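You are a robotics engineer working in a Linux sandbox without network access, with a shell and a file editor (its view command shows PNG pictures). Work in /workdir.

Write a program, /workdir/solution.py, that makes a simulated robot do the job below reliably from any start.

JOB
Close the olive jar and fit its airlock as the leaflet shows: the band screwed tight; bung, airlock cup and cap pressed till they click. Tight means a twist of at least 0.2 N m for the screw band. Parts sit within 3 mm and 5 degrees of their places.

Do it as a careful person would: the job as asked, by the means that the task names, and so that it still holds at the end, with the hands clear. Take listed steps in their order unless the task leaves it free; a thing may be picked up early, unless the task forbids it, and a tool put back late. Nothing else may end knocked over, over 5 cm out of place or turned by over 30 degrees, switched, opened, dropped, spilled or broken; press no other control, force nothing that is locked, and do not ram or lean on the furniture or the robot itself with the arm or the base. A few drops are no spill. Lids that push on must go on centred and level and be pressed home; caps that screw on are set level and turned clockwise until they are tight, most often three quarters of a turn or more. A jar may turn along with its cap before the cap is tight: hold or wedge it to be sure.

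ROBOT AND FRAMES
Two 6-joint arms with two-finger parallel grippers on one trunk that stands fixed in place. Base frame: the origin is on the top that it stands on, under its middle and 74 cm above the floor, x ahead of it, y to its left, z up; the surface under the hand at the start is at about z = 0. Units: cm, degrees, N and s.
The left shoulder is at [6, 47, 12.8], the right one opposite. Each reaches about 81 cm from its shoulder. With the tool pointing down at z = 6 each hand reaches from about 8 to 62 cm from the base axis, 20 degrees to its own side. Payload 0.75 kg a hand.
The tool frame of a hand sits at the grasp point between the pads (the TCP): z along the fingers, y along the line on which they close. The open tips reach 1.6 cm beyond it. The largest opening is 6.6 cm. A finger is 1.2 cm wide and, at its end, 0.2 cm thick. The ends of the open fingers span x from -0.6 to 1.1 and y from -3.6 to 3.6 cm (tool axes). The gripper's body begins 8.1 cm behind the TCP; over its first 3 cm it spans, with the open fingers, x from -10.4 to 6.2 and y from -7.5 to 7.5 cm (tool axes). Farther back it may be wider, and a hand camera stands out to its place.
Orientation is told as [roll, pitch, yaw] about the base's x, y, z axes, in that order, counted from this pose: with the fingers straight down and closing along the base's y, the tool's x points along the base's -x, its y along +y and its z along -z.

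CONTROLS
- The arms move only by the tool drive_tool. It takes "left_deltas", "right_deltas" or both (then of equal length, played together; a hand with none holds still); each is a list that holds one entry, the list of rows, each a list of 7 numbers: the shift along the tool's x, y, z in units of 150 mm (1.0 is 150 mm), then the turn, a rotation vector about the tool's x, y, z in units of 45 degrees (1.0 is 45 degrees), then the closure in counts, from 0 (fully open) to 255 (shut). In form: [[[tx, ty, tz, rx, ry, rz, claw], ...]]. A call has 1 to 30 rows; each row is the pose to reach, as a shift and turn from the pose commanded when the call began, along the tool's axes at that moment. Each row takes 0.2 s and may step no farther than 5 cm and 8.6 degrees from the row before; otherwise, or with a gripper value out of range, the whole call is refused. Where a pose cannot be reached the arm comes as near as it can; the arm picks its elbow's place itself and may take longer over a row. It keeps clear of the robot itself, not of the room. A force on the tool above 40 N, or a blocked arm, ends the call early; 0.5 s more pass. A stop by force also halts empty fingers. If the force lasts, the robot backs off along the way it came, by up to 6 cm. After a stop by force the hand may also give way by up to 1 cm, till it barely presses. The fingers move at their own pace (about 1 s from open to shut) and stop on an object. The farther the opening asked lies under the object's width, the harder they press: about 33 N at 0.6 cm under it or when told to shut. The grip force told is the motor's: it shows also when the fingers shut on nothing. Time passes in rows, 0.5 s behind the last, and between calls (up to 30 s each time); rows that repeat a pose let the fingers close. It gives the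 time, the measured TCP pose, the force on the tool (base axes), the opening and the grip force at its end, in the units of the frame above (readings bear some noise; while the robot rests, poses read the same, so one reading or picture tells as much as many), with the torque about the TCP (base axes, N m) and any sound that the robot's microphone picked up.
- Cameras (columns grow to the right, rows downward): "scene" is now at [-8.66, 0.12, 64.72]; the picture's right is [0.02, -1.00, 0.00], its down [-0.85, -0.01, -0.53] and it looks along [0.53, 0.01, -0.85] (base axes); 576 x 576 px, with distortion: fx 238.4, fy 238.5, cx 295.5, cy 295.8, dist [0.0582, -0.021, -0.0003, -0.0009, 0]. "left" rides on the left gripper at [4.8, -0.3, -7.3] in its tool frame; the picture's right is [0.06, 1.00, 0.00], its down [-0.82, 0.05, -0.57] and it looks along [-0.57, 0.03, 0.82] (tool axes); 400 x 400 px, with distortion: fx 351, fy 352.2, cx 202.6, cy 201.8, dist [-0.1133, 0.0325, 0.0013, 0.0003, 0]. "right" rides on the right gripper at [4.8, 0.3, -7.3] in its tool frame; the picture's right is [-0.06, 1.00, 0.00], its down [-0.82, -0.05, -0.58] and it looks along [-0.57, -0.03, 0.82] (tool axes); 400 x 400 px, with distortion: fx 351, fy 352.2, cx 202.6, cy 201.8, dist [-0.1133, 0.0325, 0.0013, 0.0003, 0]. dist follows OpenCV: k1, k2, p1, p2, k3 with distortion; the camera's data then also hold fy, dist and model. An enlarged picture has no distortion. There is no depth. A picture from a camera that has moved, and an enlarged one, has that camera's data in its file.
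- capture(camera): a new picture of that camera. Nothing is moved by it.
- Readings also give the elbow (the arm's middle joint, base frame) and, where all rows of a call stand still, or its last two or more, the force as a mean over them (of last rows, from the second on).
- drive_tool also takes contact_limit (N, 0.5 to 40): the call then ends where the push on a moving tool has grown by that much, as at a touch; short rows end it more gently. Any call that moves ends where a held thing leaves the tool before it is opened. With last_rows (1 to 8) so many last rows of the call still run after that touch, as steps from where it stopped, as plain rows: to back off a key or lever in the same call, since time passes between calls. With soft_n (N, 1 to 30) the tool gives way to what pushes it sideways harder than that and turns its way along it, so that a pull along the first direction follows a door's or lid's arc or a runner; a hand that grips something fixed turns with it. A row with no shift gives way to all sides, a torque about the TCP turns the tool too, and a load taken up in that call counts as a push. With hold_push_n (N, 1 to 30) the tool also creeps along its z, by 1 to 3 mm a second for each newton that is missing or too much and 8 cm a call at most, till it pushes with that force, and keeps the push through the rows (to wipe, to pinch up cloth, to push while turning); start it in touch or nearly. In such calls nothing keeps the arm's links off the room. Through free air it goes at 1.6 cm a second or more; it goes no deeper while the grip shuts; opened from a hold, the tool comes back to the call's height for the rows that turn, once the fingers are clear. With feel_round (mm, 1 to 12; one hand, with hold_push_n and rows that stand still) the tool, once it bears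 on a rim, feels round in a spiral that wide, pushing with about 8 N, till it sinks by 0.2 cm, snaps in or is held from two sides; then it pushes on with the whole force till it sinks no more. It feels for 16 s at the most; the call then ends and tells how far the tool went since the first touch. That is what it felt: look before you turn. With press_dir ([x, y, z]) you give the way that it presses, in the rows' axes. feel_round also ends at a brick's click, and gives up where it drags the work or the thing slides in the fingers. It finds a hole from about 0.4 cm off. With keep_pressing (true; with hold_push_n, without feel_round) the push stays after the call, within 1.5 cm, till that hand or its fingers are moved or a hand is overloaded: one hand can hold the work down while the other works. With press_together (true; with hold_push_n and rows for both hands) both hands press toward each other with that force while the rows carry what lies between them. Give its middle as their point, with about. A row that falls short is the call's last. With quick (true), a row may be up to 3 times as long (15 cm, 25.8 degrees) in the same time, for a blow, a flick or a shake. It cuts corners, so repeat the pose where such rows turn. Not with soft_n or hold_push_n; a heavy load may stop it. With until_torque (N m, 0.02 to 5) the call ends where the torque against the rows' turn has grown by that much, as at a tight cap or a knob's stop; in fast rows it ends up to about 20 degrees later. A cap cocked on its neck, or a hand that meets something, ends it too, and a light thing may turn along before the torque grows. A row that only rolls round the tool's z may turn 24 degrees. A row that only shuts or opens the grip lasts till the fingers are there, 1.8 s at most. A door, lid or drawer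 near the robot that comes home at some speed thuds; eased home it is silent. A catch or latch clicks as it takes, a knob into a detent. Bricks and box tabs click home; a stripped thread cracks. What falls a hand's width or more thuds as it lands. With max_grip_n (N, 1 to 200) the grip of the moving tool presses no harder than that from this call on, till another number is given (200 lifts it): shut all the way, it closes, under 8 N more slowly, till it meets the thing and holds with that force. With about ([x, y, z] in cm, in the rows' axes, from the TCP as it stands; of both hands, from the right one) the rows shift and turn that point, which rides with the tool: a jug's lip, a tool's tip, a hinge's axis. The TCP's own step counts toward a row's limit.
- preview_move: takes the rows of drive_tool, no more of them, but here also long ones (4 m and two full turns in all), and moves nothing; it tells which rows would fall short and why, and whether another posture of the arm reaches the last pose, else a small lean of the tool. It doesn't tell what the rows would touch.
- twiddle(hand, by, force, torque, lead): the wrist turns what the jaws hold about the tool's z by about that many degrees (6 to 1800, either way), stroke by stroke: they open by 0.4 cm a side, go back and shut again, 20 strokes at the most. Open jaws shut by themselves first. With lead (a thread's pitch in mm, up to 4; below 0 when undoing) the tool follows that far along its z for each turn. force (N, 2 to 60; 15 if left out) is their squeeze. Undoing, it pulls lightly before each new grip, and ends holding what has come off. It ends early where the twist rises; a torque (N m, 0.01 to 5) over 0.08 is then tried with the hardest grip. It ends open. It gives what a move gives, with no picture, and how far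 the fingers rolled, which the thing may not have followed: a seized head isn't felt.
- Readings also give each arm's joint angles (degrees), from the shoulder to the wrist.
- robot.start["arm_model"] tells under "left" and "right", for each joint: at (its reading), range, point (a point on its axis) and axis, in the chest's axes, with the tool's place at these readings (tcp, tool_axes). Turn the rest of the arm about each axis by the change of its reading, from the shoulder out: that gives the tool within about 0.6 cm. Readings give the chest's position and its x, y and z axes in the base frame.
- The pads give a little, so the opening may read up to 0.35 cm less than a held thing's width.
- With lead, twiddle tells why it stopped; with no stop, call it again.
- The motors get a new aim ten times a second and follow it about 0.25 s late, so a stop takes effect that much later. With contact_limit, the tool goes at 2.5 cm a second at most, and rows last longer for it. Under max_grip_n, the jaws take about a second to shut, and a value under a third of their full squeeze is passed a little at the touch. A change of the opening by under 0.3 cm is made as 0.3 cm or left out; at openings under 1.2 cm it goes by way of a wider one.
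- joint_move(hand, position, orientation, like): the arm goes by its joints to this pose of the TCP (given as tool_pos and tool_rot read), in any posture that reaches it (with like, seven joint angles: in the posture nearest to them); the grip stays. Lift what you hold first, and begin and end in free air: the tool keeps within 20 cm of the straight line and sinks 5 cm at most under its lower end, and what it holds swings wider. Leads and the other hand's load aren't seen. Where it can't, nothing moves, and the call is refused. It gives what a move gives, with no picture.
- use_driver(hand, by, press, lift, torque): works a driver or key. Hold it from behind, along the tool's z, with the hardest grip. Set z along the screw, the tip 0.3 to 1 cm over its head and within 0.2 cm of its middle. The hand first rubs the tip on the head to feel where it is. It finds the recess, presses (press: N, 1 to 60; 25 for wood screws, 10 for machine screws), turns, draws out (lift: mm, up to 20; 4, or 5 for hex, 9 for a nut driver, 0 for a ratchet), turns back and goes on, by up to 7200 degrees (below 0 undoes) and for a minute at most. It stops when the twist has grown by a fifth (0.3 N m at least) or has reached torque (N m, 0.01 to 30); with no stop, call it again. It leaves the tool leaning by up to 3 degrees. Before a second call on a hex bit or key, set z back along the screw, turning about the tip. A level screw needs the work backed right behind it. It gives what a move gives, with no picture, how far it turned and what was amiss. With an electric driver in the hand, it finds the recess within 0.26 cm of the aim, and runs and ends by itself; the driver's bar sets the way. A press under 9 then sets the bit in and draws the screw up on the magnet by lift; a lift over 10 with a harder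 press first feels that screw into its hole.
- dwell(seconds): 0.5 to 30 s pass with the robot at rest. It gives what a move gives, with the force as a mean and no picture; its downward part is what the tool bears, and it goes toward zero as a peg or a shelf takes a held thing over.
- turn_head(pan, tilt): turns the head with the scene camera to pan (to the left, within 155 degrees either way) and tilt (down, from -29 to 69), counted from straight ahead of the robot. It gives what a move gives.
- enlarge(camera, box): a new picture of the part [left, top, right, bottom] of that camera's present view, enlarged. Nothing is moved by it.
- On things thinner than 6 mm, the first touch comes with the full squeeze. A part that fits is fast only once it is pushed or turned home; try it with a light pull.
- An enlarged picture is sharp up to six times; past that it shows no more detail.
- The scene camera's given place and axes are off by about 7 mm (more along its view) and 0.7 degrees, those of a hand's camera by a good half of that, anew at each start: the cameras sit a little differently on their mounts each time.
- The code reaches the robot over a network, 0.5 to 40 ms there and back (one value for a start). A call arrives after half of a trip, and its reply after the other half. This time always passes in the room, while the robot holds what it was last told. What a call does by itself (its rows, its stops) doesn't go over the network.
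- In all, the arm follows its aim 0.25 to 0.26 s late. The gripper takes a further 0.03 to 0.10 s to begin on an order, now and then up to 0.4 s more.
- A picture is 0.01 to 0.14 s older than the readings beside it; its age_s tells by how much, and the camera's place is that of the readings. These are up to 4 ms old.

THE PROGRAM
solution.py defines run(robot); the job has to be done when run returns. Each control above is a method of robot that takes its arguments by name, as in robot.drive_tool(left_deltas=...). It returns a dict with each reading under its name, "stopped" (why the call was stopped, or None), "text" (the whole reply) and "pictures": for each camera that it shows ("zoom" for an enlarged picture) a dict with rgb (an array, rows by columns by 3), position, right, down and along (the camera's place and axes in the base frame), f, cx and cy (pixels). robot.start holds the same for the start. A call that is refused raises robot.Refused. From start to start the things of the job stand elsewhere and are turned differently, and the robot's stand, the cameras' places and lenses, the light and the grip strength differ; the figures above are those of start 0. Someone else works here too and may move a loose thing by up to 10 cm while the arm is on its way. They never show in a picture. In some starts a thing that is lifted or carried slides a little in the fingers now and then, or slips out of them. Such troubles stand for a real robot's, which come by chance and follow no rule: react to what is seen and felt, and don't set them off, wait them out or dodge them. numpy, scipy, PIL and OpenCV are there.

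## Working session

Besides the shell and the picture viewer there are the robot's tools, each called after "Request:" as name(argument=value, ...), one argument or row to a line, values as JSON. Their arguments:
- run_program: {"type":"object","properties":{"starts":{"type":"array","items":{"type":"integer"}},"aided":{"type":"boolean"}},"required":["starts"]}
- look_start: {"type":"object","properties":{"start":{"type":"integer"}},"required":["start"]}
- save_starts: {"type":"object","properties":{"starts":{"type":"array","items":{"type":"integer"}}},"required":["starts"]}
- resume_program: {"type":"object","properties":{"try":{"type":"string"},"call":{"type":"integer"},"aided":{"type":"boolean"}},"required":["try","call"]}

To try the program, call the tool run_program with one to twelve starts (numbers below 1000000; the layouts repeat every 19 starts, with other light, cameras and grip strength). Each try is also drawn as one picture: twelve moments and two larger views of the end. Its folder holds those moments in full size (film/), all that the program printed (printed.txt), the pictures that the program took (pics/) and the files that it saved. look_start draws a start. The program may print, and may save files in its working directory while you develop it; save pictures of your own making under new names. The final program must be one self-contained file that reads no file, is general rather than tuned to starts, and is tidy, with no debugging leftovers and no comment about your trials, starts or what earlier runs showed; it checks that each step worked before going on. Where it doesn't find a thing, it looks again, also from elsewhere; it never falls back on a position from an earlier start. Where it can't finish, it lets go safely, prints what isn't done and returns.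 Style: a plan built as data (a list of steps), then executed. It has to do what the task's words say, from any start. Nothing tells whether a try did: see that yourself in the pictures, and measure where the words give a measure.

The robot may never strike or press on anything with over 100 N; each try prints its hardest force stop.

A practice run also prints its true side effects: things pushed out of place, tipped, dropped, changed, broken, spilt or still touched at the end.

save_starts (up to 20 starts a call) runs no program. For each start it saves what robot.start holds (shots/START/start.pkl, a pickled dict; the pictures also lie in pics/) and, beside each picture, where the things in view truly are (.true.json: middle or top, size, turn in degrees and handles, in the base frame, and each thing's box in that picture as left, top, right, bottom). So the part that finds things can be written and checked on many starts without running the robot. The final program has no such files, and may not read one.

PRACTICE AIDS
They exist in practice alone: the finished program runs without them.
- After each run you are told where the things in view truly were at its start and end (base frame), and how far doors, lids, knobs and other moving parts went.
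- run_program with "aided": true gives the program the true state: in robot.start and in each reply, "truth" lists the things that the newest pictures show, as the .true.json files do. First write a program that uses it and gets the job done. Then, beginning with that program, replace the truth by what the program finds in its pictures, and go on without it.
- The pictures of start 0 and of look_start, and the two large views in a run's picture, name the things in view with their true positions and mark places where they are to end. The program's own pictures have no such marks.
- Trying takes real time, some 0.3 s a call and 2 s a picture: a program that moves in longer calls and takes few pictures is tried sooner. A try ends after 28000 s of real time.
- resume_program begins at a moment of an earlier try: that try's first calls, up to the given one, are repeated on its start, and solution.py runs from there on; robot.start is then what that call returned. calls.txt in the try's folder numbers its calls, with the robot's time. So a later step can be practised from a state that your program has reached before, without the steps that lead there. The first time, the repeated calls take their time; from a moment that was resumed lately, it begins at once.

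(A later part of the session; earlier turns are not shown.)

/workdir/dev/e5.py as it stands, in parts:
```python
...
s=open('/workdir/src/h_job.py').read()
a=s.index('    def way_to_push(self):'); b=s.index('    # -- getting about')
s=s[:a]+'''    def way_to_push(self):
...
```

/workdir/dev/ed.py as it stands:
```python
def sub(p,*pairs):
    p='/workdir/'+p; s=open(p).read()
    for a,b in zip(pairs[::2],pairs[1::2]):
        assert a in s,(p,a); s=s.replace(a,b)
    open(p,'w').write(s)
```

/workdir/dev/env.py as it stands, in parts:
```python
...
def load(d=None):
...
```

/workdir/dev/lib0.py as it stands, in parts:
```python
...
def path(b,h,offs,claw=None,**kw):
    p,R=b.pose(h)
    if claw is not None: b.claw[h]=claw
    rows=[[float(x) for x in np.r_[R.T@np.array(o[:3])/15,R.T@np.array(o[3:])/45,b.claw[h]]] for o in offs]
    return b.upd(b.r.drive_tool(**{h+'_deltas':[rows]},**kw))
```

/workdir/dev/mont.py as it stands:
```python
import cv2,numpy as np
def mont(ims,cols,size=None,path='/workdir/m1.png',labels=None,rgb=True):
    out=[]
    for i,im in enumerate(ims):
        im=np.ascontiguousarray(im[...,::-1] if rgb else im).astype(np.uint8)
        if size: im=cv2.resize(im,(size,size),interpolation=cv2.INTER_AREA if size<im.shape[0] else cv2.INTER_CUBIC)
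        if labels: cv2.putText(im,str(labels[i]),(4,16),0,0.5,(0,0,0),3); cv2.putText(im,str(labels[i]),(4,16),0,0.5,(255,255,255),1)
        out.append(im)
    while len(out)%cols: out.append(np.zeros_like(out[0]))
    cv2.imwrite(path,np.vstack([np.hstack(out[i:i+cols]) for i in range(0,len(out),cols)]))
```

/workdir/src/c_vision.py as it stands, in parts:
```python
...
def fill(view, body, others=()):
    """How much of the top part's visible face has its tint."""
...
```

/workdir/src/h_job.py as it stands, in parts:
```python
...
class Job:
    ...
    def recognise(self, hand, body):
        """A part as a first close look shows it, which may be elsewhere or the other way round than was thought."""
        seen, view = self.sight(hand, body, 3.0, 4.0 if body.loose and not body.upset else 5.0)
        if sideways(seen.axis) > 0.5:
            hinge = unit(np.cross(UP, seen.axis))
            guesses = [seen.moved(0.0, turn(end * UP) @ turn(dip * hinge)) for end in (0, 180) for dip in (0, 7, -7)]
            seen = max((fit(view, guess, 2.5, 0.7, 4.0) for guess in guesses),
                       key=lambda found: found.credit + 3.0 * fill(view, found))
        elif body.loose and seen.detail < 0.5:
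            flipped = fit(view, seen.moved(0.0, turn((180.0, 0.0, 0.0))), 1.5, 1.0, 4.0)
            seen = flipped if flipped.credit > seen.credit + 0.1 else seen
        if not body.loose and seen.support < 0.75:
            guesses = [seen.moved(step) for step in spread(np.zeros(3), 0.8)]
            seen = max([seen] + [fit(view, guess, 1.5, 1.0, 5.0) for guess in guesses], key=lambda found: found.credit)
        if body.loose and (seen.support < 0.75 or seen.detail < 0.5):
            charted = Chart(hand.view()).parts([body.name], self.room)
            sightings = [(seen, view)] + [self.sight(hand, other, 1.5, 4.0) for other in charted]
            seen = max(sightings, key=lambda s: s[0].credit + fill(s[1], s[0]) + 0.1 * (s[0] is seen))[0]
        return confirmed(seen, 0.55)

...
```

```bash
cd /workdir; sed -n 290,670p src/h_job.py
```

```text
        """Look and move until the hand waits at its pose over the body; gives the body as last seen."""
        for reach in (1.2, 0.6, 0.6, 0.6):
            hand.settle(*pose_over(body), within / 2)
            body = confirmed(self.sight(hand, body, reach, 1.0)[0])
            if sideways(pose_over(body)[0] - hand.pos) < within:
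                break
        return body

    def gauge(self, hand, part):
        """The part as it is on the jar, how far that is from its seat and how far from upright.

        What it sits on is measured in the same picture, if that shows well; a part that then seems to be
        under its seat is nearer to the camera than it seems."""
        body, stack = hand.held or self.seat(part), self.stack(*part.sits_on)
        view = hand.view(np.vstack([spread(body.hull(), 0.8 if hand.load else 1.5), spread(stack.hull(), 0.5)]))
        if hand.load:
            body = hand.refit_load(view, [stack])
        else:
            raised = body.moved((part.entry - part.seat) * UP)
            guesses = [body, raised] + [raised.moved(0.0, turn(20.0 * heading(a))) for a in range(0, 360, 90)]
            body = best_fit(view, guesses, 0.8, 12.0, [stack])
            body.support *= fill(view, body, [stack]) > 0.4
        seen = fit(view, stack, 0.5, 0.3, 0.5, [body])
        if seen.support > 0.7 and fill(view, seen, [body]) > 0.7:
            stack, ray = seen, body.middle - view.eye
            body = body.moved(ray * max(stack.at(part.seat)[2] - body.pos[2], 0.0) / min(ray[2], -1.0))
        return body, body.pos - stack.at(part.seat), angle(body.axis, stack.axis)

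    def come_over(self, part):
        """Have an empty hand look down on a part's place on the jar from close by."""
        hand = min(self.hands, key=lambda near: np.linalg.norm(near.pos - self.jar.at(part.top)))
        if hand.axes[2, 2] < -0.8 and np.linalg.norm(hand.pos - self.jar.at(part.top)) < 10.0:
            hand.stroke(*hand.pose)
            return hand
        hand = self.nearest(self.jar.pos)[0]
        self.jar.pos, height = self.sightings.get(hand, self.jar.pos), max(part.top, self.room.stack_top)
        axes = hand.reaching(self.jar.at(height + 8.0), tool_axes(bearing(self.jar.pos - hand.shoulder), 15.0))[1]
        self.travel(hand, hand.reaching(self.jar.at(height), axes, IN_VIEW))
        for reach in (2.5, 0.8):
            seen, view = self.sight(hand, self.stack(*part.sits_on, part.name), reach, 0.05)
            if seen.support < 0.6:
                stacks = (self.stack(*part.sits_on, part.name, proud=0.9), self.stack(*part.sits_on))
                raised, bare = (fit(view, stack, reach, 1.0, 0.05) for stack in stacks)
                seen = max(seen, raised, bare, key=lambda stack: stack.support - 0.15 * (stack is bare))
            self.note_jar(hand, confirmed(seen, 0.25))
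            if reach > 1.0:
                hand.settle(self.jar.at(height + 4.0), axes, 0.3)
        return hand

    def in_place(self, part):
        """Whether the part is where it belongs; if it lies askew on the jar, the room is told so."""
        body, miss, slant = self.gauge(self.come_over(part), part)
        if body.support > 0.5:
            if miss[2] < part.proud and sideways(miss) < part.astray and slant < part.askew:
                self.offsets[part.name] = flat(miss)
                return True
            self.room.things.setdefault(part.name, body)
        return False

    # -- handling a part

    def take(self, hand, part, axes):
        """Pick the part up and give it as it lay; gives None if it lies otherwise than was thought."""
        body = self.room.things[part.name]
        rise = body.hull()[:, 2].max() - body.at(part.pinch)[2] + part.bite + 0.7
        hand.claw = 255.0 * (1 - part.gape(body) / FULL_OPENING)
        looks = [hand.reaching(body.at(part.pinch), axes, far * IN_VIEW + (rise - 1.5) * UP) for far in (1, 0.7, 0.4)]
        self.travel(hand, max(looks, key=lambda pose: min(self.room.clearance(hand, pose), SAFE)))
        usual = body.loose and not body.upset
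        for reach in (None, 1.0, 0.6, 0.6, 0.6):
            before = body
            body = self.sight(hand, body, reach, reach if usual else 5.0)[0] if reach else self.recognise(hand, body)
            if angle(body.axis, before.axis) > 25.0 or sideways(body.middle - before.middle) > 3.0:
                rest = min(SHAPES[part.name].rests, key=lambda slant: abs(slant - body.slant))
                self.room.things[part.name] = resting(body, rest) if body.loose else body
                return None
            self.room.things[part.name] = body = hand.level(confirmed(body)) if usual else confirmed(body)
            if sideways(body.axis) > 0.5:
                axes = turn((bearing(body.axis) - bearing(before.axis)) * UP) @ axes
            goal = part.pose(body, axes)[0]
            if reach and sideways(goal - hand.pos) < 0.13 and np.linalg.norm(turn_vector(axes @ hand.axes.T)) < 2.0:
                break
            hand.stroke(*part.pose(body, axes, rise))
        hand.shift(goal + 0.15 * UP - hand.pos, 0.6)
        hand.grip(0.0, part.force)
        if hand.opening < 0.5 * part.width - 0.2:
            raise Trouble(f"the fingers have missed the {part.name}")
        hand.held, self.hold = body, part
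        del self.room.things[part.name]
        self.room.in_vain.clear()
        hand.shift(5.0 * UP)
        hand.refit_load(hand.view(spread(hand.held.hull(), 0.9)))
        return body

    @staticmethod
    def carrying(hand, body, axes, clear=0.0):
        """The pose near the given axes that brings the held part to where the body is, raised by clear."""
        axes = turn(swing(axes @ hand.load.axis, body.axis)) @ axes
        return body.pos - axes @ hand.load.pos + clear * UP, axes

    def set_down(self, hand, part, spot, axes):
        """Put the held part on the table; a flat one that comes down on its edge is drawn along until it lies."""
        pos, axes = self.carrying(hand, spot, axes)
        self.travel(hand, (pos + 4.0 * UP, axes))
        hand.settle(pos + 1.5 * UP, axes, 0.5)
        shape, way = SHAPES[part.name], [(pos - 0.8 * UP, axes)]
        if shape.radius > 0.75 * shape.height and 20.0 < spot.slant < 115.0:
            back = -heading(bearing(spot.axis))
            sink = shape.foot_height(spot.slant) + part.pinch * (spot.axis[2] - 1.0) - 0.3
            way = [(pos + 0.7 * UP, axes), (pos + 2.5 * back - 0.7 * UP, axes),
                   (pos + 4.0 * back - sink * UP, turn(swing(axes[:, 2], -UP) / 2) @ axes)]
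        for pose in way:
            for _ in range(2):
                stopped = hand.play(line(hand.pose, pose, 0.3), contact_limit=8.0)["stopped"]
                if not stopped or hand.pos[2] < pos[2] + 0.7:
                    break
        self.room.things[part.name] = resting(hand.held, spot.slant)
        hand.let_go(2.2)
        hand.shift(6.0 * UP)

    def relay(self, wanted):
        """Bring a part nearer to being seated: right way up, or within reach of a hand that can seat it.

        If no hand can get at it, a part that lies in the way is moved, or else the fingers go in very close."""
        neighbours = [(other, 0.0) for name, other in self.room.things.items() if name in PARTS and other.loose
                      and 0.0 < sideways(other.middle - wanted.middle) < 8.0]
        for body, margin in [(wanted, 0.0), *neighbours, (wanted, -0.6), (wanted, -1.3)]:
            if grasps := self.ways_to_lift(body, margin):
                break
        else:
            raise Trouble(f"no hand can get at the {wanted.name}")
        hold = PARTS[body.name].suiting(body)
        takers = [] if body.upset else [way[:2] for way in self.ways_to_seat(hold)[:6]]
        hand, pitch, spot, axes = self.way_down(hold, body, grasps, takers)
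        if lay := self.take(hand, hold, grasps[hand, pitch]):
            table = lay.loose * (lay.pos[2] - resting(lay, lay.slant).pos[2])
            self.set_down(hand, hold, spot.moved(table * UP), axes)
            if body.upset:
                self.survey()

    def fetch(self, part):
        """Take the part with a grasp that can seat it, by way of other places if need be; gives hand and axes."""
        for _ in range(7):
            body = self.find(part.name)
            self.room.in_vain.append(body.middle)
            ways = [] if body.upset else self.ways_to_seat(part)
            ways = ((hand, self.grasp(hand, part, body, pitch), axes) for hand, pitch, axes in ways)
            hand, axes, seat_axes = next((way for way in ways if way[1] is not None), (None, None, None))
            if not hand:
                self.relay(body)
            elif self.take(hand, part, axes):
                return hand, seat_axes
        raise Trouble(f"no grasp can seat the {part.name}")

    def approach(self, hand, part, axes):
        """Bring the held part near the jar and find the jar's top; a doubtful sighting calls for another."""
        self.jar.pos = self.sightings.get(hand, self.jar.pos)
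        for pose in self.lookouts(hand, part, axes):
            self.travel(hand, pose)
            seen = self.sight(hand, self.stack(*part.sits_on), 3.0, 1.5)[0]
            if seen.support > 0.55:
                expected, self.jar.pos = self.jar.pos, hand.level(seen).pos
                if seen.support > 0.75 or np.linalg.norm(self.jar.pos - expected) < 2.0:
                    return
        raise Trouble(f"the place of the {part.name} is not to be seen")

    def align(self, hand, part, axes, bias):
        """Bring the held part into line just above its entry, less a bias; gives how far it is above its seat."""
        stack = self.stack(*part.sits_on)
        hand.settle(*backed(self.carrying(hand, stack, axes, part.entry + part.look[0]), part.look[1]), 0.2)
        stack, view = self.sight(hand, stack, 1.0, 1.5)
        mate = refine(view, replace(confirmed(stack), parts=stack.parts[-1:]), 0.05,
                      [hand.held, replace(stack, parts=stack.parts[:-1])][:len(stack.parts)], (0.3, 0.3, 0.01))
        offset = np.clip(flat(mate.pos - stack.pos), -0.15, 0.15) - bias
        stack = hand.level(stack)
        for within in np.linspace(0.07, 0.16, 7):
            hand.settle(*self.carrying(hand, stack.moved(offset), axes, part.entry + part.hover), 0.05)
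            stack = self.note_jar(hand, confirmed(self.sight(hand, stack, 0.4, 0.1)[0], 0.4))
            miss = hand.held.pos - stack.at(part.seat) - offset
            if sideways(miss) < within:
                break
        if sideways(miss) > 0.5:
            raise Trouble(f"the {part.name} does not come into line with its place")
        return miss[2]

    def insert(self, part):
        """Fetch a part, lower it into its place and let go of it.

        If it ends off the axis, the next aim allows for that; if it catches on a rim, the next aim is a new one."""
        hand, axes = self.fetch(part)
        self.clicks[part.name] = self.link.clicks
        self.room.stack_top = stack_height(ORDER[:ORDER.index(part.name)])
        self.approach(hand, part, axes)
        grasp, bias = hand.load, np.zeros(3)
        for _ in range(6):
            self.descents += 1
            hand.bear_down(self.align(hand, part, axes, bias) - part.short, part.push)
            _, miss, slant = self.gauge(hand, part)
            hand.ease()
            if miss[2] > part.proud and part.feel:
                hand.feel(part.feel)
                _, miss, slant = self.gauge(hand, part)
            if miss[2] < part.proud and sideways(miss) < part.play and slant < part.askew + 5.0:
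                hand.let_go(part.release)
                self.room.stack_top = max(self.room.stack_top, part.top)
                hand.shift((self.jar.at(self.room.stack_top)[2] + 1.5 - hand.fingers().middle[2]) * UP, 0.8)
                return
            bias = bias + 0.7 * flat(miss) if miss[2] < part.proud else 0.09 * heading(137.5 * self.descents)
            hand.shift((part.entry + 1.5 - part.seat - miss[2]) * UP, 0.8)
            if angle(grasp.axis, hand.load.axis) > 20.0 or (hand.load.pos - grasp.pos) @ grasp.axis > 0.7:
                break
        raise Trouble(f"the {part.name} does not go into its place")

    def press(self, hand, body, spot, opening, force, drag=None):
        """Press with the finger tips on a spot, told in the body's frame, and drag it if told how.

        Gives whether the tips stayed on the spot."""
        axes = hand.axes

        def pose_over(target, clear=1.5):
            return target.pos + target.frame() @ spot + clear * UP - FINGER_TIP * axes[:, 2], axes

        hand.grip(opening)
        body = self.hover(hand, body, pose_over, 0.12)
        hand.bear_down(hand.pos[2] - pose_over(body, -0.2)[0][2], force)
        stayed = hand.pos[2] > pose_over(body, -0.6)[0][2]
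        if drag:
            drag()
        hand.ease()
        hand.shift(2.0 * UP, 0.8)
        hand.stroke(*pose_over(body, 2.5))
        return stayed

    def bring_near(self):
        """If the jar stands too far out, slide it nearer, for it is too heavy to lift."""
        for _ in range(4):
            way = self.way_to_push() if self.remoteness(self.jar.pos) > JAR_RANGE else None
            if not way:
                return
            hand, poses, goal = way
            hand.claw = 0.0
            self.travel(hand, poses[0])
            hand.play(line(poses[0], poses[-1], 0.5))
            hand.play(line(hand.pose, poses[0], 1.0))
            self.jar.pos, self.sightings = goal, {}
            self.survey()

    # -- the steps of the plan

    def put(self, part):
        """Set a part in its place, unless it is there."""
        if part.name not in self.clicks or part.name in self.room.things or not self.in_place(part):
            self.turned = 0.0
            self.insert(part)
            if not self.in_place(part):
                raise Trouble(f"the {part.name} does not lie in its place")

    def flatten(self, part):
        """Press a part down, then again where it stands high; where it rides on the rim it is dragged off it."""
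        hand, top = self.come_over(part), SHAPES[part.name].height * UP
        self.press(hand, self.seat(part), top, part.tips, 12.0)
        for force in (8.0, 10.0, 12.0, 14.0, None):
            body, _, slant = self.gauge(hand, part)
            if confirmed(body) and slant < (1.5 if force else 3.0):
                return
            if force:
                low = unit(flat(body.axis))
                drag = partial(hand.shift, 0.05 * force * low, 0.1) if slant > 4.5 else None
                self.press(hand, body, top - part.aside * low, 0.0, force, drag)
                hand.grip(part.tips)
        self.room.things[part.name] = body
        self.insert(part)
        raise Trouble(f"the {part.name} had to be set in anew")

    def centre(self, part):
        """Drag a part until it hangs near the jar's axis and near that of the stack, which is a little off it.

        Little of the part shows, so the hand aims by the stack."""
        hand, stack = self.come_over(part), self.stack(*part.sits_on)
        offset = self.offsets[part.sits_on[0]]
        offset = unit(offset) * min(sideways(offset), 0.15)
        for limit in np.linspace(0.7 * PLACE_LIMIT, PLACE_LIMIT, 8):
            stack, view = self.sight(hand, stack, 0.6, 1.5)
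            seat = Body(((part.name, 0.0),), confirmed(stack).at(part.seat), stack.axis)
            miss = flat(confirmed(fit(view, seat, 0.6, 0.05, 0.05, [stack])).pos - seat.pos)
            if max(sideways(miss), sideways(miss + offset)) < limit:
                return
            stack, way = self.note_jar(hand, stack), -miss - offset / 2
            low_corner = 0.5 * np.tanh(-20.0 * hand.axes[2, 0]) * hand.axes[:, 0]
            self.press(hand, stack, part.top * UP + miss + way / 2 - low_corner, 0.0, 1.0, partial(hand.nudge, way))
        raise Trouble(f"the {part.name} hangs off the axis")

    def click(self, part):
        """Press a part until its click is heard, harder after each press that did not slide off."""
        force, top = 8.0, SHAPES[part.name].height * UP
        while self.link.clicks == self.clicks[part.name]:
            if force > 26.0:
                raise Trouble(f"the {part.name} does not click")
            force += 3.5 if self.press(self.come_over(part), self.seat(part), top, part.tips, force) else 1.0

    def screw(self, part):
        """Turn the band clockwise, stroke by stroke, pressing the jar on the table so that it stays put.

        It is tight when it has gone down its thread and a fresh stroke meets the torque at once."""
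        hand, axes = self.way_to_screw(part)
        self.jar.pos = self.sightings.get(hand, self.jar.pos)
        body = self.seat(part).moved(part.short * UP)
        hand.claw = 0.0
        self.travel(hand, hand.reaching(body.middle, axes, IN_VIEW))
        body = hand.level(confirmed(self.sight(hand, body, 2.5, 3.0)[0]))
        for _ in range(15):
            hand.play(line(hand.pose, part.pose(body, axes, 3.0), 3.0))
            body = self.hover(hand, body, lambda band: part.pose(band, axes, 2.2), 0.15)
            hand.bear_down(hand.pos[2] - part.pose(body, axes)[0][2])
            hand.grip(0.0)
            hand.bear_down(0.0, SCREW_PUSH)
            went, resisted = hand.twist(body.at(part.pinch), STROKE, SCREW_TORQUE)
            self.turned += went
            hand.ease()
            hand.grip(FULL_OPENING)
            hand.shift(3.0 * UP, 0.8)
            if resisted and went < 20.0 and self.turned > THREAD:
                return
        raise Trouble(f"the {part.name} does not get tight")

    # -- running the plan

    def withdraw(self):
        """Get the hands clear and empty."""
        for hand in self.hands:
            if not hand.parked and self.room.things:
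                hand.retreat()
            if hand.load:
                with suppress(Trouble):
                    hand.refit_load(hand.view(spread(hand.held.hull(), 2.0)))
                pitch = round(np.degrees(np.arctan2(-hand.load.axis[0], -hand.load.axis[2])))
                self.set_down(hand, self.hold, *self.way_down(self.hold, hand.held, [(hand, pitch)])[2:])

    def start_afresh(self, plan, step):
        """Chart the table anew; gives the step that puts the part now due, or an earlier one that has come off."""
        self.withdraw()
        self.survey()
        for hand in self.hands:
            if not hand.calibrated:
                hand.calibrate()
        self.bring_near()
        due = ORDER.index(plan[step][1])
        while due and ORDER[due - 1] in self.room.things and not self.in_place(PARTS[ORDER[due - 1]]):
            due -= 1
        return plan.index(("put", ORDER[due]))

    def execute(self, plan):
        """Work through the steps, starting afresh after each trouble; gives those that are not done."""
        step = 0
        for _ in range(TROUBLES):
            try:
                step = self.start_afresh(plan, step)
                for action, name in plan[step:]:
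                    getattr(self, action)(PARTS[name])
                    step += 1
                break
            except Trouble as trouble:
                print(f"{' '.join(plan[step])}: {trouble}")
        for _ in range(4):
            try:
                self.withdraw()
                for hand in self.hands:
                    self.park(hand)
                break
            except Trouble as trouble:
                print(f"withdrawing: {trouble}")
        return plan[step:]


def run(robot):
    left = Job(robot).execute(PLAN)
    print("not done: " + ", ".join(" ".join(step) for step in left) if left else "done")
```

```bash
cd /workdir; grep -n "TROUBLE\|fit#2[0-5][0-9]\|SURVEY" runs/068_start81/log.txt | sed -n 1,80p | cut -c1-220; cat dev/dbg.py | head -150
```

```text
3:[6 6] SURVEY jar[16.75  6.5 ]s0:0.89 bung[25.16 -5.9 ]s0:0.97 lid[42.87 -4.03]s0:0.97 float[ 22.38 -12.36]s0:0.97 cap[ 43.05 -22.54]s0:0.96 seal[19.72 26.77]s0:0.95 weight[39.95 13.02]s0:0.95 band[38.49 32.34]s0:0.94 c
301:[328 620] TROUBLE the cup is not where it was expected
304:[336 631] SURVEY jar[16.68  6.52]s0:0.82 float[ 22.37 -12.36]s0:0.97 cap[ 43.05 -22.54]s0:0.96 fix 142
335:[373 699] TROUBLE the right hand has lost what it held
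337:[381 706] SURVEY jar[16.73  6.54]s0:0.81 float[ 22.37 -12.36]s0:0.97 cap[ 43.05 -22.54]s0:0.96 fix 142
347:[387 723]   fit#200 cup moved [ 0.12 -0.01 -0.23] turn [ 1.52 -2.47  0.  ] at [17.95  6.1  17.61] sup 0.13 fill 0.03 rel [-1.03 -0.55 -0.02]
348:[387 723]   fit#201 cup moved [ 0.19 -0.09 -0.41] turn [ 1.11 -0.63  0.  ] at [17.92  6.   17.43] sup 0.16 fill 0.03 rel [-0.42 -0.32 -0.  ]
349:[387 723]   fit#202 cup moved [-0.17  0.68 -0.46] turn [ 1.79  0.95 -0.  ] at [17.46  6.81 19.18] sup 0.09 fill 0.03 rel [ 0.55 -1.39 -0.01]
350:[387 723]   fit#203 cup moved [ 1.13  0.53 -0.05] turn [ 0.38 -0.23 -0.08] at [18.84  7.77 19.81] sup 0.10 fill 0.03 rel [-1.23 -8.67 -1.24]
351:[387 723]   fit#204 cup moved [-0.02  0.02 -0.08] turn [ 1.58  0.38 -0.57] at [16.45  6.14 19.77] sup 0.10 fill 0.01 rel [ 8.14 -0.7  -1.25]
352:[387 723]   fit#205 cup moved [ 0.04 -0.03 -0.09] turn [-0.24 -0.49  0.18] at [17.76  4.77 19.76] sup 0.12 fill 0.02 rel [-0.26  8.1  -1.23]
353:[387 723]   fit#206 cup moved [ 0.25  0.72 -0.22] turn [0.93 0.29 0.34] at [19.12  6.8  19.62] sup 0.35 fill 0.03 rel [-8.07 -1.12 -1.16]
354:[387 723]   fit#207 bung moved [ 0.03 -0.04  0.04] turn [ 0.03 -0.    0.  ] at [17.72  5.99 -0.03] sup 0.12 fill 0.87 rel [0.24 0.12 0.  ]
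358:[397 743]   fit#211 cup moved [-1.08 -0.83 -0.23] turn [ 0.28  0.47 -8.28] at [ -5.79 -32.88   1.6 ] sup 0.90 fill 0.98 
359:[397 743]   fit#212 cup moved [-0.  0.  0.] turn [ 0.03  0.04 -0.01] at [ -5.79 -32.88   1.61] sup 0.90 fill 0.97 
360:[397 743]   fit#213 cup moved [-0.  0.  0.] turn [-4.33 -5.33 -0.01] at [ -5.79 -32.88   1.61] sup 0.90 fill 0.97 
361:[397 743]   fit#214 cup moved [ 0.07 -0.05 -0.15] turn [-1.27 -1.46  0.6 ] at [ -5.72 -32.99   0.9 ] sup 0.73 fill 0.97 
362:[397 743]   fit#215 cup moved [ 1.43 -1.16  0.  ] turn [-0.15 -0.19 -0.07] at [  1.08 -38.47   1.62] sup 0.90 fill 0.97 
363:[397 743]   fit#216 cup moved [ 1.43 -1.16  0.  ] turn [ 4.17  5.12 -0.07] at [  1.09 -38.47   1.63] sup 0.90 fill 0.97 
364:[397 743]   fit#217 cup moved [ 1.43 -1.16 -0.  ] turn [-4.47 -5.5  -0.07] at [  1.08 -38.47   1.6 ] sup 0.90 fill 0.97 
366:[399 749]   fit#218 cup moved [ 0.55 -0.02 -0.26] turn [-0.22 -0.27  0.17] at [  1.64 -38.48   1.57] sup 0.78 fill 0.94 
367:[399 749]   fit#219 cup moved [-0. -0.  0.] turn [-0. -0.  0.] at [  1.64 -38.48   1.57] sup 0.78 fill 0.94 
368:[399 749]   fit#220 cup moved [ 0.01 -0.01  0.  ] turn [ 0.12  0.07 -0.38] at [  1.62 -38.5    1.99] sup 0.75 fill 0.94 
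369:[399 749]   fit#221 cup moved [ 0.04 -0.02 -0.09] turn [-3.13 -3.88  0.1 ] at [  1.68 -38.5    1.35] sup 0.77 fill 0.94 
370:[399 749]   fit#222 cup moved [-1.39  1.14 -0.11] turn [-0.28 -0.35  0.01] at [ -5.21 -32.93   1.43] sup 0.94 fill 0.97 
371:[399 749]   fit#223 cup moved [-1.39  1.14 -0.11] turn [-4.67 -5.77  0.01] at [ -5.21 -32.93   1.43] sup 0.94 fill 0.97 
372:[399 749]   fit#224 cup moved [-1.4   1.15 -0.2 ] turn [ 0.77  0.92 -0.21] at [ -5.2  -32.92   1.01] sup 0.85 fill 0.97 
375:[401 756]   fit#225 cup moved [-0.42  0.08 -0.21] turn [ 0.39  0.48 -0.1 ] at [ -5.63 -32.85   1.63] sup 0.93 fill 0.98 
376:[401 756]   fit#226 cup moved [ 0. -0. -0.] turn [-0. -0.  0.] at [ -5.63 -32.85   1.63] sup 0.93 fill 0.98 
377:[401 756]   fit#227 cup moved [-0.  0.  0.] turn [-4.36 -5.37  0.  ] at [ -5.63 -32.85   1.64] sup 0.94 fill 0.97 
378:[401 756]   fit#228 cup moved [ 0.08 -0.05 -0.12] turn [-1.32 -1.63  0.01] at [ -5.52 -32.92   0.96] sup 0.72 fill 0.97 
379:[401 756]   fit#229 cup moved [ 1.43 -1.16 -0.  ] turn [-0.16 -0.2  -0.13] at [  1.25 -38.44   1.64] sup 0.89 fill 0.97 
380:[401 756]   fit#230 cup moved [ 1.43 -1.16  0.  ] turn [ 4.13  5.06 -0.14] at [  1.25 -38.44   1.66] sup 0.88 fill 0.97 
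381:[401 756]   fit#231 cup moved [ 1.43 -1.16 -0.01] turn [-4.5  -5.52 -0.12] at [  1.25 -38.44   1.63] sup 0.89 fill 0.97 
384:[403 763]   fit#232 cup moved [ 0.39 -0.02 -0.28] turn [-0.97 -1.19 -0.  ] at [  1.64 -38.46   1.62] sup 0.83 fill 0.93 
385:[403 763]   fit#233 cup moved [ 0. -0. -0.] turn [-0.02 -0.03 -0.01] at [  1.64 -38.46   1.62] sup 0.83 fill 0.93 
386:[403 763]   fit#234 cup moved [ 0. -0. -0.] turn [ 4.29  5.26 -0.02] at [  1.64 -38.46   1.63] sup 0.84 fill 0.93 
387:[403 763]   fit#235 cup moved [-0.06  0.04  0.03] turn [-2.17 -2.69  0.23] at [  1.59 -38.4    1.44] sup 0.77 fill 0.93 
388:[403 763]   fit#236 cup moved [-1.43  1.16 -0.06] turn [-0.97 -1.19  0.06] at [ -5.23 -32.86   1.46] sup 0.96 fill 0.97 
389:[403 763]   fit#237 cup moved [-1.44  1.16 -0.12] turn [-3.01 -3.68 -0.07] at [ -5.23 -32.86   1.63] sup 0.85 fill 0.98 
390:[403 763]   fit#238 cup moved [-1.43  1.16 -0.06] turn [3.42 4.2  0.06] at [ -5.23 -32.86   1.46] sup 0.96 fill 0.97 
393:[405 769]   fit#239 cup moved [-0.4   0.   -0.21] turn [0.33 0.41 0.08] at [ -5.63 -32.86   1.63] sup 0.93 fill 0.97 
394:[405 769]   fit#240 cup moved [-0.  0.  0.] turn [ 0.04  0.04 -0.  ] at [ -5.63 -32.86   1.63] sup 0.92 fill 0.97 
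395:[405 769]   fit#241 cup moved [-0.  0.  0.] turn [-4.32 -5.33  0.  ] at [ -5.63 -32.86   1.64] sup 0.91 fill 0.97 
396:[405 769]   fit#242 cup moved [ 0. -0.  0.] turn [ 4.38  5.4  -0.  ] at [ -5.62 -32.86   1.63] sup 0.93 fill 0.97 
397:[405 769]   fit#243 cup moved [ 1.43 -1.16  0.  ] turn [-0.27 -0.33 -0.18] at [  1.25 -38.45   1.66] sup 0.89 fill 0.97 
398:[405 769]   fit#244 cup moved [ 1.43 -1.16  0.01] turn [ 4.03  4.92 -0.2 ] at [  1.25 -38.46   1.67] sup 0.90 fill 0.97 
399:[405 769]   fit#245 cup moved [ 1.43 -1.17  0.09] turn [-3.21 -4.    0.23] at [  1.26 -38.44   1.6 ] sup 0.75 fill 0.95 
402:[407 776]   fit#246 cup moved [ 0.36  0.04 -0.28] turn [-1.06 -1.3   0.07] at [  1.62 -38.41   1.62] sup 0.82 fill 0.93 
403:[407 776]   fit#247 cup moved [ 0. -0.  0.] turn [-0.04 -0.05 -0.01] at [  1.62 -38.41   1.63] sup 0.82 fill 0.93 
404:[407 776]   fit#248 cup moved [ 0. -0. -0.] turn [ 4.3   5.27 -0.02] at [  1.62 -38.41   1.63] sup 0.82 fill 0.93 
405:[407 776]   fit#249 cup moved [-0.06  0.04  0.03] turn [-1.99 -2.48  0.23] at [  1.56 -38.35   1.42] sup 0.75 fill 0.93 
406:[407 776]   fit#250 cup moved [-1.43  1.16 -0.06] turn [-1.13 -1.39  0.1 ] at [ -5.26 -32.82   1.45] sup 0.97 fill 0.97 
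407:[407 776]   fit#251 cup moved [-1.44  1.16 -0.16] turn [-2.73 -3.31 -0.14] at [ -5.25 -32.82   1.63] sup 0.85 fill 0.98 
408:[407 776]   fit#252 cup moved [-1.43  1.16 -0.07] turn [3.25 4.   0.1 ] at [ -5.26 -32.82   1.44] sup 0.97 fill 0.97 
411:[409 782]   fit#253 cup moved [-0.38 -0.06 -0.21] turn [ 0.35  0.43 -0.01] at [ -5.63 -32.88   1.62] sup 0.92 fill 0.97 
412:[409 782]   fit#254 cup moved [-0.  0.  0.] turn [0.01 0.01 0.  ] at [ -5.63 -32.88   1.62] sup 0.92 fill 0.97 
413:[409 782]   fit#255 cup moved [-0.  0.  0.] turn [-4.33 -5.33  0.01] at [ -5.63 -32.87   1.63] sup 0.92 fill 0.97 
414:[409 782]   fit#256 cup moved [ 0.   -0.   -0.01] turn [ 4.16  5.11 -0.04] at [ -5.63 -32.88   1.58] sup 0.93 fill 0.97 
415:[409 782]   fit#257 cup moved [ 1.43 -1.16 -0.  ] turn [-0.55 -0.68 -0.22] at [  1.24 -38.48   1.67] sup 0.93 fill 0.98 
416:[409 782]   fit#258 cup moved [ 1.44 -1.17 -0.  ] turn [ 3.61  4.39 -0.25] at [  1.24 -38.48   1.7 ] sup 0.94 fill 0.98 
417:[409 782]   fit#259 cup moved [ 1.43 -1.16 -0.  ] turn [-4.72 -5.78 -0.18] at [  1.24 -38.47   1.64] sup 0.92 fill 0.98 
418:[409 782] TROUBLE no grasp can seat the cup
420:[417 793] SURVEY jar[16.72  6.54]s0:0.83 float[ 22.38 -12.36]s0:0.97 cap[ 43.05 -22.54]s0:0.96 fix 142
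439:[453 878] TROUBLE the cup is nowhere to be seen
441:[461 884] SURVEY jar[16.76  6.56]s0:0.85 float[ 22.37 -12.36]s0:0.97 cap[ 43.05 -22.54]s0:0.96 fix 142
493:[502 971] TROUBLE the right hand has lost what it held
495:[510 978] SURVEY jar[16.72  6.54]s0:0.81 float[ 22.37 -12.36]s0:0.97 cap[ 43.05 -22.54]s0:0.96 cup[ 11.47 -16.68]s90:0.91 fix 142

import pickle, sys, time, traceback
np.set_printoptions(precision=2, suppress=True, linewidth=160)
LOG=open('log.txt','w'); SAVED=[]; CTX={'tag':'','link':None,'n':0}
def pr(*a): print(f"[{CTX['n']} {CTX['link'].state['t'] if CTX['link'] else 0:.0f}]",*a,file=LOG,flush=True)
KEY={'olive jar':'jar','stoneware weight':'weight','rubber seal':'seal','lid with a hole':'lid','airlock float':'float','screw band':'band','rubber bung':'bung','airlock cup':'cup','airlock cap':'cap','airlock holder':'holder','leaflet':'leaflet'}
def plain(v): return dict(vars(v)) if hasattr(v,'pos') else [plain(x) for x in v] if isinstance(v,(list,tuple)) and v and hasattr(v[0],'pos') else v
def keep(tag,view,**kw): SAVED.append(dict(tag=tag,n=CTX['n'],view=dict(vars(view)),**{k:plain(v) for k,v in kw.items()}))
def dump(): pickle.dump(SAVED,open('saved.pkl','wb'))
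def show(h,tag=''):
    s=h.link.state
    pr(tag,'p',h.pos,'F',h.reading('contact_force'),s.get(h.side+'_mean force'),'M',h.reading('moment'),'w',h.opening,h.reading('grasp_force'))
_fit=fit
def fit(view,model,reach,depth,lean,others=()):
    out=_fit(view,model,reach,depth,lean,others); name='+'.join(n for n,_ in model.parts) if hasattr(model,'parts') else 'fingers'
    keep(name,view,guess=model,body=out,others=list(others),args=(reach,depth,lean))
    pr(f'  fit#{len(SAVED)-1}',name,'moved',out.middle-model.middle,'turn',swing(model.axis,out.axis) if hasattr(model,'parts') else '','at',out.pos,f'sup {out.support:.2f}', f'fill {fill(view,out,others):.2f}' if hasattr(model,'parts') else '', f'rel {others[0].pos-out.at(others[0].pos[2]-out.pos[2])}' if others else '')
    return out
_call=Link.call
def call(self,name,**a):
    CTX['link']=self; CTX['n']+=1
    r=_call(self,name,**a)
    if r.get('stopped'): pr('STOP',r['stopped'])
    if name not in('capture','enlarge'):
        lines=[l for l in r['text'].split('\n') if not l.startswith(('left_','right_','t:','chest','head','stopped in')) and l.strip() and 'joints allow' not in l]
        if lines: pr('TEXT',' | '.join(lines)[:400])
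    if 'truth' in r and name in('capture','enlarge'):
        T={KEY[t['name']]:t for t in r['truth']}; CTX.setdefault('T',{}).update(T); J=CTX['T'].get('jar')
        if J:
            near=[f"{k} {np.array(t['centre'])-flat(J['centre'])} tilt {t['tilt']}"+(f" yaw {t['yaw']}" if k=='band' else '') for k,t in T.items() if t['centre'][2]>10 and k!='leaflet']
            if 'jar' in T and T['jar']['centre']+[T['jar']['yaw'],T['jar']['tilt']]!=CTX.get('J'): CTX['J']=T['jar']['centre']+[T['jar']['yaw'],T['jar']['tilt']]; near.append(f"JAR {CTX['J']}")
            near=[x for x in near if x not in CTX.get('near',[])]; CTX['near']=CTX.get('near',[])[-12:]+near
            if near: pr('   TRUE','; '.join(near))
    return r
Link.call=call
def traced(cls,*names):
    for n in names:
        def wrap_(f,n=n):
            def g(self,*a,**k):
                pr(n,*[x.side if isinstance(x,Hand) else x.name if isinstance(x,Part) else x for x in a if isinstance(x,(str,int,float,Hand,Part))])
                return f(self,*a,**k)
            return g
        if hasattr(cls,n): setattr(cls,n,wrap_(getattr(cls,n)))
traced(Job,'take','align','relay','put','screw','press','in_place','start_afresh','centre','flatten','click','set_down','approach','come_over')
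_gauge=Job.gauge
def gauge(self,h,n):
    x,m,b=_gauge(self,h,n); pr('GAUGE',n.name,'held' if h.load else 'free',m,f'slant {b:.1f} sup {x.support:.2f} w {h.opening}'); return x,m,b
Job.gauge=gauge
_bear=Hand.bear_down
def bear(self,depth,force=0.0):
    p=self.pos; r=_bear(self,depth,force); pr(f'bear {depth:.2f} {force} went',self.pos-p,'F',self.reading('contact_force')); return r
Hand.bear_down=bear
_feel=Hand.feel
def feel(self,w):
    p=self.pos; _feel(self,w); pr(f'FEEL {w} went',self.pos-p)
Hand.feel=feel
_play=Hand.play
def play(self,poses,**o):
    r=_play(self,poses,**o)
    if 'until_torque' in o: show(self,f'STROKE q6 {self.joints[5]}')
    return r
Hand.play=play
_survey=Job.survey
def survey(self):
    _survey(self); pr('SURVEY',' '.join(f"{n}{b.middle[:2]}s{b.slant:.0f}:{b.support:.2f}" for n,b in self.room.things.items()),'fix',len(self.room.fixtures))
Job.survey=survey
_init=Trouble.__init__
def tinit(self,*a): Exception.__init__(self,*a); pr('TROUBLE',*a)
Trouble.__init__=tinit
_parts=Chart.parts; _jars=Chart.jars
def quiet(f):
    def g(self,*a):
        global fit
        loud=fit; fit=_fit
        if f is _parts: keep('chart',self.view)
        try: return f(self,*a)
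        finally: fit=loud
    return g
Chart.parts=quiet(_parts); Chart.jars=quiet(_jars)

def from_truth(job,things):
    T={KEY[t['name']]:t for t in things}; cols=[]
    for n,t in T.items():
        c=np.array(t['centre'],float)
        if n=='leaflet':
            for a in np.arange(-21,21.1,3):
                for b in np.arange(-9,9.1,3): cols.append((*(c+a*heading(t['yaw'])+b*heading(t['yaw']+90))[:2],2,26.5*(1-abs(b)/9.65)))
        elif n=='holder': cols+=[(c[0],c[1]+d,3.4,2.2) for d in(-1.5,1.5)]
        elif n=='cup' and t['tilt']>45: ax=heading(t['yaw']+CUPSIGN); job.room.things[n]=Body(((n,0.),),c-3.5*ax,ax)
        else: job.room.things[n]=Body(((n,0.),),flat(c))
    job.room.fixtures=np.array(cols)
CUPSIGN=-90
def resumed(robot):
    if 'arm_model' not in robot.start:
        robot.start['arm_model']={'left':{'point':[0,[6,47,0]]},'right':{'point':[0,[6,-47,0]]}}
    if len(robot.start.get('pictures',()))<3:
        robot.start['pictures']={s:robot.capture(camera=s)['pictures'][s] for s in('left','right','scene')}
    return robot
def midjob(robot,upto):
    job=Job(robot); names=list(PARTS); job.placed=names[:names.index(upto)]; job.clicks={n:-1 for n in job.placed}
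    job.room.stack_top=max([16.5]+[PARTS[n].seat+SHAPES[n].height for n in job.placed])
    T={KEY[t['name']]:t for t in robot.capture(camera='scene')['truth']}
    for h in job.hands:
        if not h.parked: h.grip(6.6); h.shift(4*UP)
    job.room.things={'jar':Body((('jar',0.),),flat(T['jar']['centre']))}
    job.survey()
    for h in job.hands: h.grip(6.6); h.calibrate()
    return job
def experiment(f):
    def run(robot):
        try: f(resumed(robot))
        except Exception: pr(traceback.format_exc()); print(traceback.format_exc()[-400:])
        finally: dump()
    return run
_nudge=Hand.nudge
def nudge(self,s):
    p=self.pos; n=CTX['n']; _nudge(self,s); pr('NUDGE',s,'went',self.pos-p,'calls',CTX['n']-n)
Hand.nudge=nudge
```

```bash
cd /workdir/dev; python3 sh.py 68_81:225,229,232,236; cat sh.py | head -40; cat env.py
```

```text
"""sh.py [s=400] [-r] RUN_START:n,n,n ... : show fits"""
from env import *
a=sys.argv[1:]; raw='-r' in a; guess='-g' in a; a=[x for x in a if x[0]!='-']; size=400
if a[0].startswith('s='): size=int(a.pop(0)[2:])
ims=[];lab=[]
for x in a:
    d,ns=x.split(':'); r,st=d.split('_'); S=load(f'/workdir/runs/{int(r):03d}_start{st}')
    for i in map(int,ns.split(',')):
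        s=S[i]; v=s['view']; ms=([s['guess' if guess else 'body']] if 'body' in s else [])+s.get('others',[])
        k=2 if size>450 else 1
        ims.append(v.rgb if raw else draw(v,ms,k=k,others=s.get('others',[]))); lab.append(f"{d}:{i} {s['tag']} {ms[0].support if ms else 0:.2f}")
mont(ims,min(len(ims),1600//size),size,labels=lab)
import glob,pickle,json,sys,time
for f in sorted(glob.glob('/workdir/src/[a-y]_*.py')): exec(compile(open(f).read(),f,'exec'),globals())
from mont import mont
np.set_printoptions(precision=2, suppress=True, linewidth=160)
def rpy2R(r): return Rotation.from_euler('xyz',r,degrees=True).as_matrix()@np.diag([-1.,1,-1])
def draw(view,models,im=None,k=1,others=()):
    im=view.rgb.copy() if im is None else im
    if k!=1: im=cv2.resize(im,None,fx=k,fy=k,interpolation=cv2.INTER_CUBIC)
    for m in models:
        e=m.edges(view,[o for o in others if o is not m])
        for p,s in zip(view.project(e.points),np.abs(e.side).max(0) if len(e.points) else []):
            cv2.circle(im,tuple(np.int32(((p+.5)*k-.5)*16)),12,(0,255,255) if s else (255,0,255),-1,cv2.LINE_AA,4)
    return im
def crop(view,body,im,k=1,m=1.25):
    px=view.project(body.hull()); c=((px.min(0)+px.max(0))/2+.5)*k; s=int((px.max(0)-px.min(0)).max()*m*k)
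    return cv2.getRectSubPix(im,(s,s),tuple(float(x) for x in c))
KEY={'olive jar':'jar','stoneware weight':'weight','rubber seal':'seal','lid with a hole':'lid','airlock float':'float','screw band':'band','rubber bung':'bung','airlock cup':'cup','airlock cap':'cap','airlock holder':'holder','leaflet':'leaflet'}
def truth(s): return {KEY[t['name']]:t for t in json.load(open(f'/workdir/shots/{s%19}/pics/000_scene.true.json'))['things']}
def last(n=-1): return sorted(glob.glob('/workdir/runs/*'))[n]
def load(d=None):
    out=pickle.load(open((d or last())+'/saved.pkl','rb'))
    for s in out:
        v=View.__new__(View); v.__dict__.update(s['view']); s['view']=v
        for k,b in s.items():
            if isinstance(b,dict) and 'parts' in b: s[k]=Body(**b)
            elif k=='others': s[k]=[Body(**o) for o in b]
            elif isinstance(b,dict) and 'opening' in b: s[k]=Fingers(**b)
    return out
def wrap(d): return (np.asarray(d)+180.)%360.-180.
```

View /workdir/m1.png

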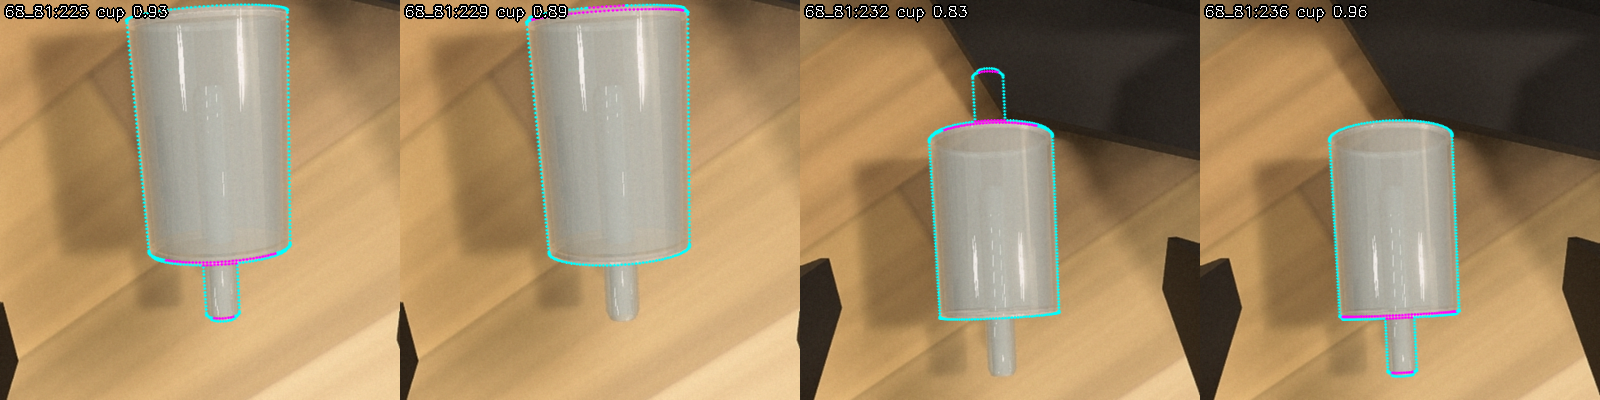

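```bash
cd /workdir/dev; cat > flip.py <<'E'
from env import *
import os
for d in sorted(glob.glob('/workdir/runs/0[56][0-9]_*')):
    if not os.path.exists(d+'/saved.pkl') or int(d.split('/')[-1][:3])<51: continue
    try: S=load(d)
    except Exception as e: continue
    i=0; out=[]
    while i<len(S)-5:
        if all(s.get('args')==(2.5,0.7,4.0) for s in S[i:i+6]):
            k=[s['body'].credit+3*fill(s['view'],s['body']) for s in S[i:i+6]]
            out.append(f"{S[i]['tag']}#{i}:{max(k[:3])-max(k[3:]):+.2f}"); i+=6
        else: i+=1
    print(d[-12:],*out,flush=True)
E
timeout 550 python3 flip.py
```

```text
/051_start38 cup#208:+0.36
/051_start39 cup#155:+0.13 cup#164:+0.40 cup#349:+0.39 cup#454:+0.39
/051_start40 cup#147:+0.10 cup#156:+0.33
/051_start41 cup#122:+0.38 cup#132:+0.43
/051_start42 cup#161:+0.26
/051_start43 cup#149:+0.12 cup#162:+0.46 cup#190:+0.22
/051_start44 cup#134:-0.21 cup#142:-0.36 cup#154:-0.28 cup#162:+0.63 cup#171:-1.14 cup#182:-0.10 cup#190:-0.37 cup#201:+0.24 cup#209:+0.08 cup#220:+0.15 cup#228:+0.24 cup#239:+0.01 cup#250:-0.07 cup#258:-0.40 cup#271:-0.53 cup#282:+0.00 cup#293:-0.79 cup#304:-0.77 cup#315:-0.26 cup#326:-0.82 cup#337:+0.80 cup#344:+0.14 cup#356:+0.77
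/051_start45 cup#199:+0.41
/051_start46 cup#135:+0.06 cup#147:-0.09 cup#156:-0.29 cup#165:+0.16 cup#177:+0.37
/051_start47 cup#137:+0.31 cup#147:-0.35 cup#154:+0.46
/051_start48 cup#146:+0.12 cup#155:+0.57
/051_start49 cup#136:+0.49 cup#147:+0.25
/052_start50 cup#135:+0.28
/052_start51
/052_start52 cup#132:-0.49 cup#139:+0.45 cup#149:+0.29
/052_start53 cup#158:+0.41 cup#167:+0.19
/052_start54 cup#144:+0.37 cup#154:+0.45
/052_start55 cup#159:+0.22
/052_start56 cup#180:+0.44
/052_start57 cup#208:+0.42
/052_start58 cup#267:+0.41 cup#278:+0.41 cup#290:+0.36
/052_start59 cup#187:+0.41 float#239:-0.31 float#246:+0.19
/052_start60 cup#126:+0.34 cup#138:+0.30
/052_start61 cup#169:+0.54 cup#181:+0.24 cup#193:-0.03 cup#201:-0.35 cup#210:+0.52
s/053_start0
/053_start13
/053_start15
s/053_start2
s/053_start3
s/053_start7
/054_start51 cup#147:+0.36 cup#157:+0.39
/054_start62 cup#154:+0.17 cup#167:+0.42
/054_start63
/054_start64 cup#145:+0.37
/054_start65 cup#144:+0.04 cup#156:+0.33 cup#166:+0.42
/054_start66 cup#145:+0.51 cup#155:+0.25
/054_start67 cup#140:+0.14 cup#152:+0.02 cup#162:+0.40
/054_start70 cup#191:+0.38 cup#201:+0.38
/054_start76 cup#174:+0.39
/054_start83 cup#163:+0.36
/054_start89 cup#160:+0.42 cup#170:+0.21
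/054_start95 cup#145:+0.30
066_start106 cup#175:+1.65 cup#182:-0.08 cup#193:+0.40 cup#205:+0.13 cup#215:+0.43
066_start124 cup#135:+0.26 cup#145:+0.42
066_start149 cup#175:+0.38 cup#185:+0.28
066_start156 cup#130:+0.47
066_start160 cup#127:-0.24 cup#134:+0.43 cup#143:+0.48
066_start165 cup#195:+0.34 cup#207:+0.29 cup#272:-0.45 cup#279:+0.33
066_start186 cup#129:+0.22 cup#139:+0.40 cup#149:+0.31
066_start187 cup#141:+0.42
066_start196 weight#13:+1.72 weight#33:+1.66 cup#163:+0.45
066_start242 cup#227:-0.53 cup#234:+0.49 cup#245:+0.18
066_start293 cup#181:+0.45 cup#190:+0.25
/066_start63
067_start106 cup#169:+0.38 cup#182:+0.48
067_start242 cup#254:-0.51 cup#261:+0.45 cup#271:+0.20
/067_start63 cup#169:+0.59
/067_start68 cup#206:+0.93 cup#216:+0.42
/067_start69 cup#130:+0.48
/067_start71 cup#324:+0.06 cup#335:-0.40 cup#342:+0.19
/067_start72 cup#162:+0.50 cup#179:+0.32
/067_start73 cup#148:+0.47 cup#158:+0.15
/067_start74 cup#159:+0.32
/067_start75 cup#125:+0.41 cup#138:+0.35 cup#147:+0.29
/067_start77 cup#174:+0.50
/067_start78 cup#128:+0.33
/068_start79 cup#156:+0.39 cup#165:+0.29
/068_start80 cup#174:+0.54
/068_start81 cup#156:+0.19 cup#170:+0.39 cup#180:+0.43 cup#212:-0.10 cup#219:-0.33 cup#226:-0.11 cup#233:-0.42 cup#240:-0.14 cup#247:-0.46 cup#254:-0.13 cup#311:+0.01 cup#328:+0.18 cup#342:+0.45 cup#352:+0.53
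/068_start82 cup#141:+0.54
/068_start84 cup#169:+0.17 cup#181:+0.35 cup#219:-0.29 cup#226:+0.52
/068_start85 cup#142:-0.46 cup#149:+0.47 cup#159:+0.17
/068_start86 cup#154:+0.10 cup#164:+0.69
/068_start87 cup#157:+0.46 cup#169:+0.25
/068_start88 cup#144:+0.34 cup#155:+0.66
/068_start90 cup#185:-0.47 cup#192:+0.54 cup#202:+0.46 cup#217:+0.24
/068_start91 cup#130:+0.51 cup#140:+0.31
/068_start92 cup#169:+0.41 cup#179:+0.39
```

```bash
cd /workdir; cat > /tmp/e1.py <<'E'
from ed import sub
sub('src/h_job.py', "key=lambda found: found.credit + 3.0 * fill(view, found))", "key=lambda found: found.credit + 3.0 * fill(view, found) + 0.09 * found.axis @ seen.axis)")
E
PYTHONPATH=dev python3 /tmp/e1.py; grep -n "0.09 \* found" src/h_job.py; cat src/[a-y]_*.py > solution.py; python3 -m py_compile solution.py; awk 'length>120' solution.py; wc -l solution.py
python3 - <<'E'
import ast,re
src=open('/workdir/solution.py').read(); t=ast.parse(src)
defs=[n.name for n in ast.walk(t) if isinstance(n,(ast.FunctionDef,ast.ClassDef))]
for n in t.body:
    if isinstance(n,ast.Assign):
        for x in ast.walk(n.targets[0]):
            if isinstance(x,ast.Name): defs.append(x.id)
    if isinstance(n,(ast.Import,ast.ImportFrom)): defs+= [a.asname or a.name for a in n.names]
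for n in ast.walk(t):
    if isinstance(n,ast.AnnAssign): defs.append(n.target.id)
print([d for d in set(defs) if len(re.findall(r'\b'+d+r'\b',src))<2])
E
```

```text
276:                       key=lambda found: found.credit + 3.0 * fill(view, found) + 0.09 * found.axis @ seen.axis)
1916 solution.py
['run']
```

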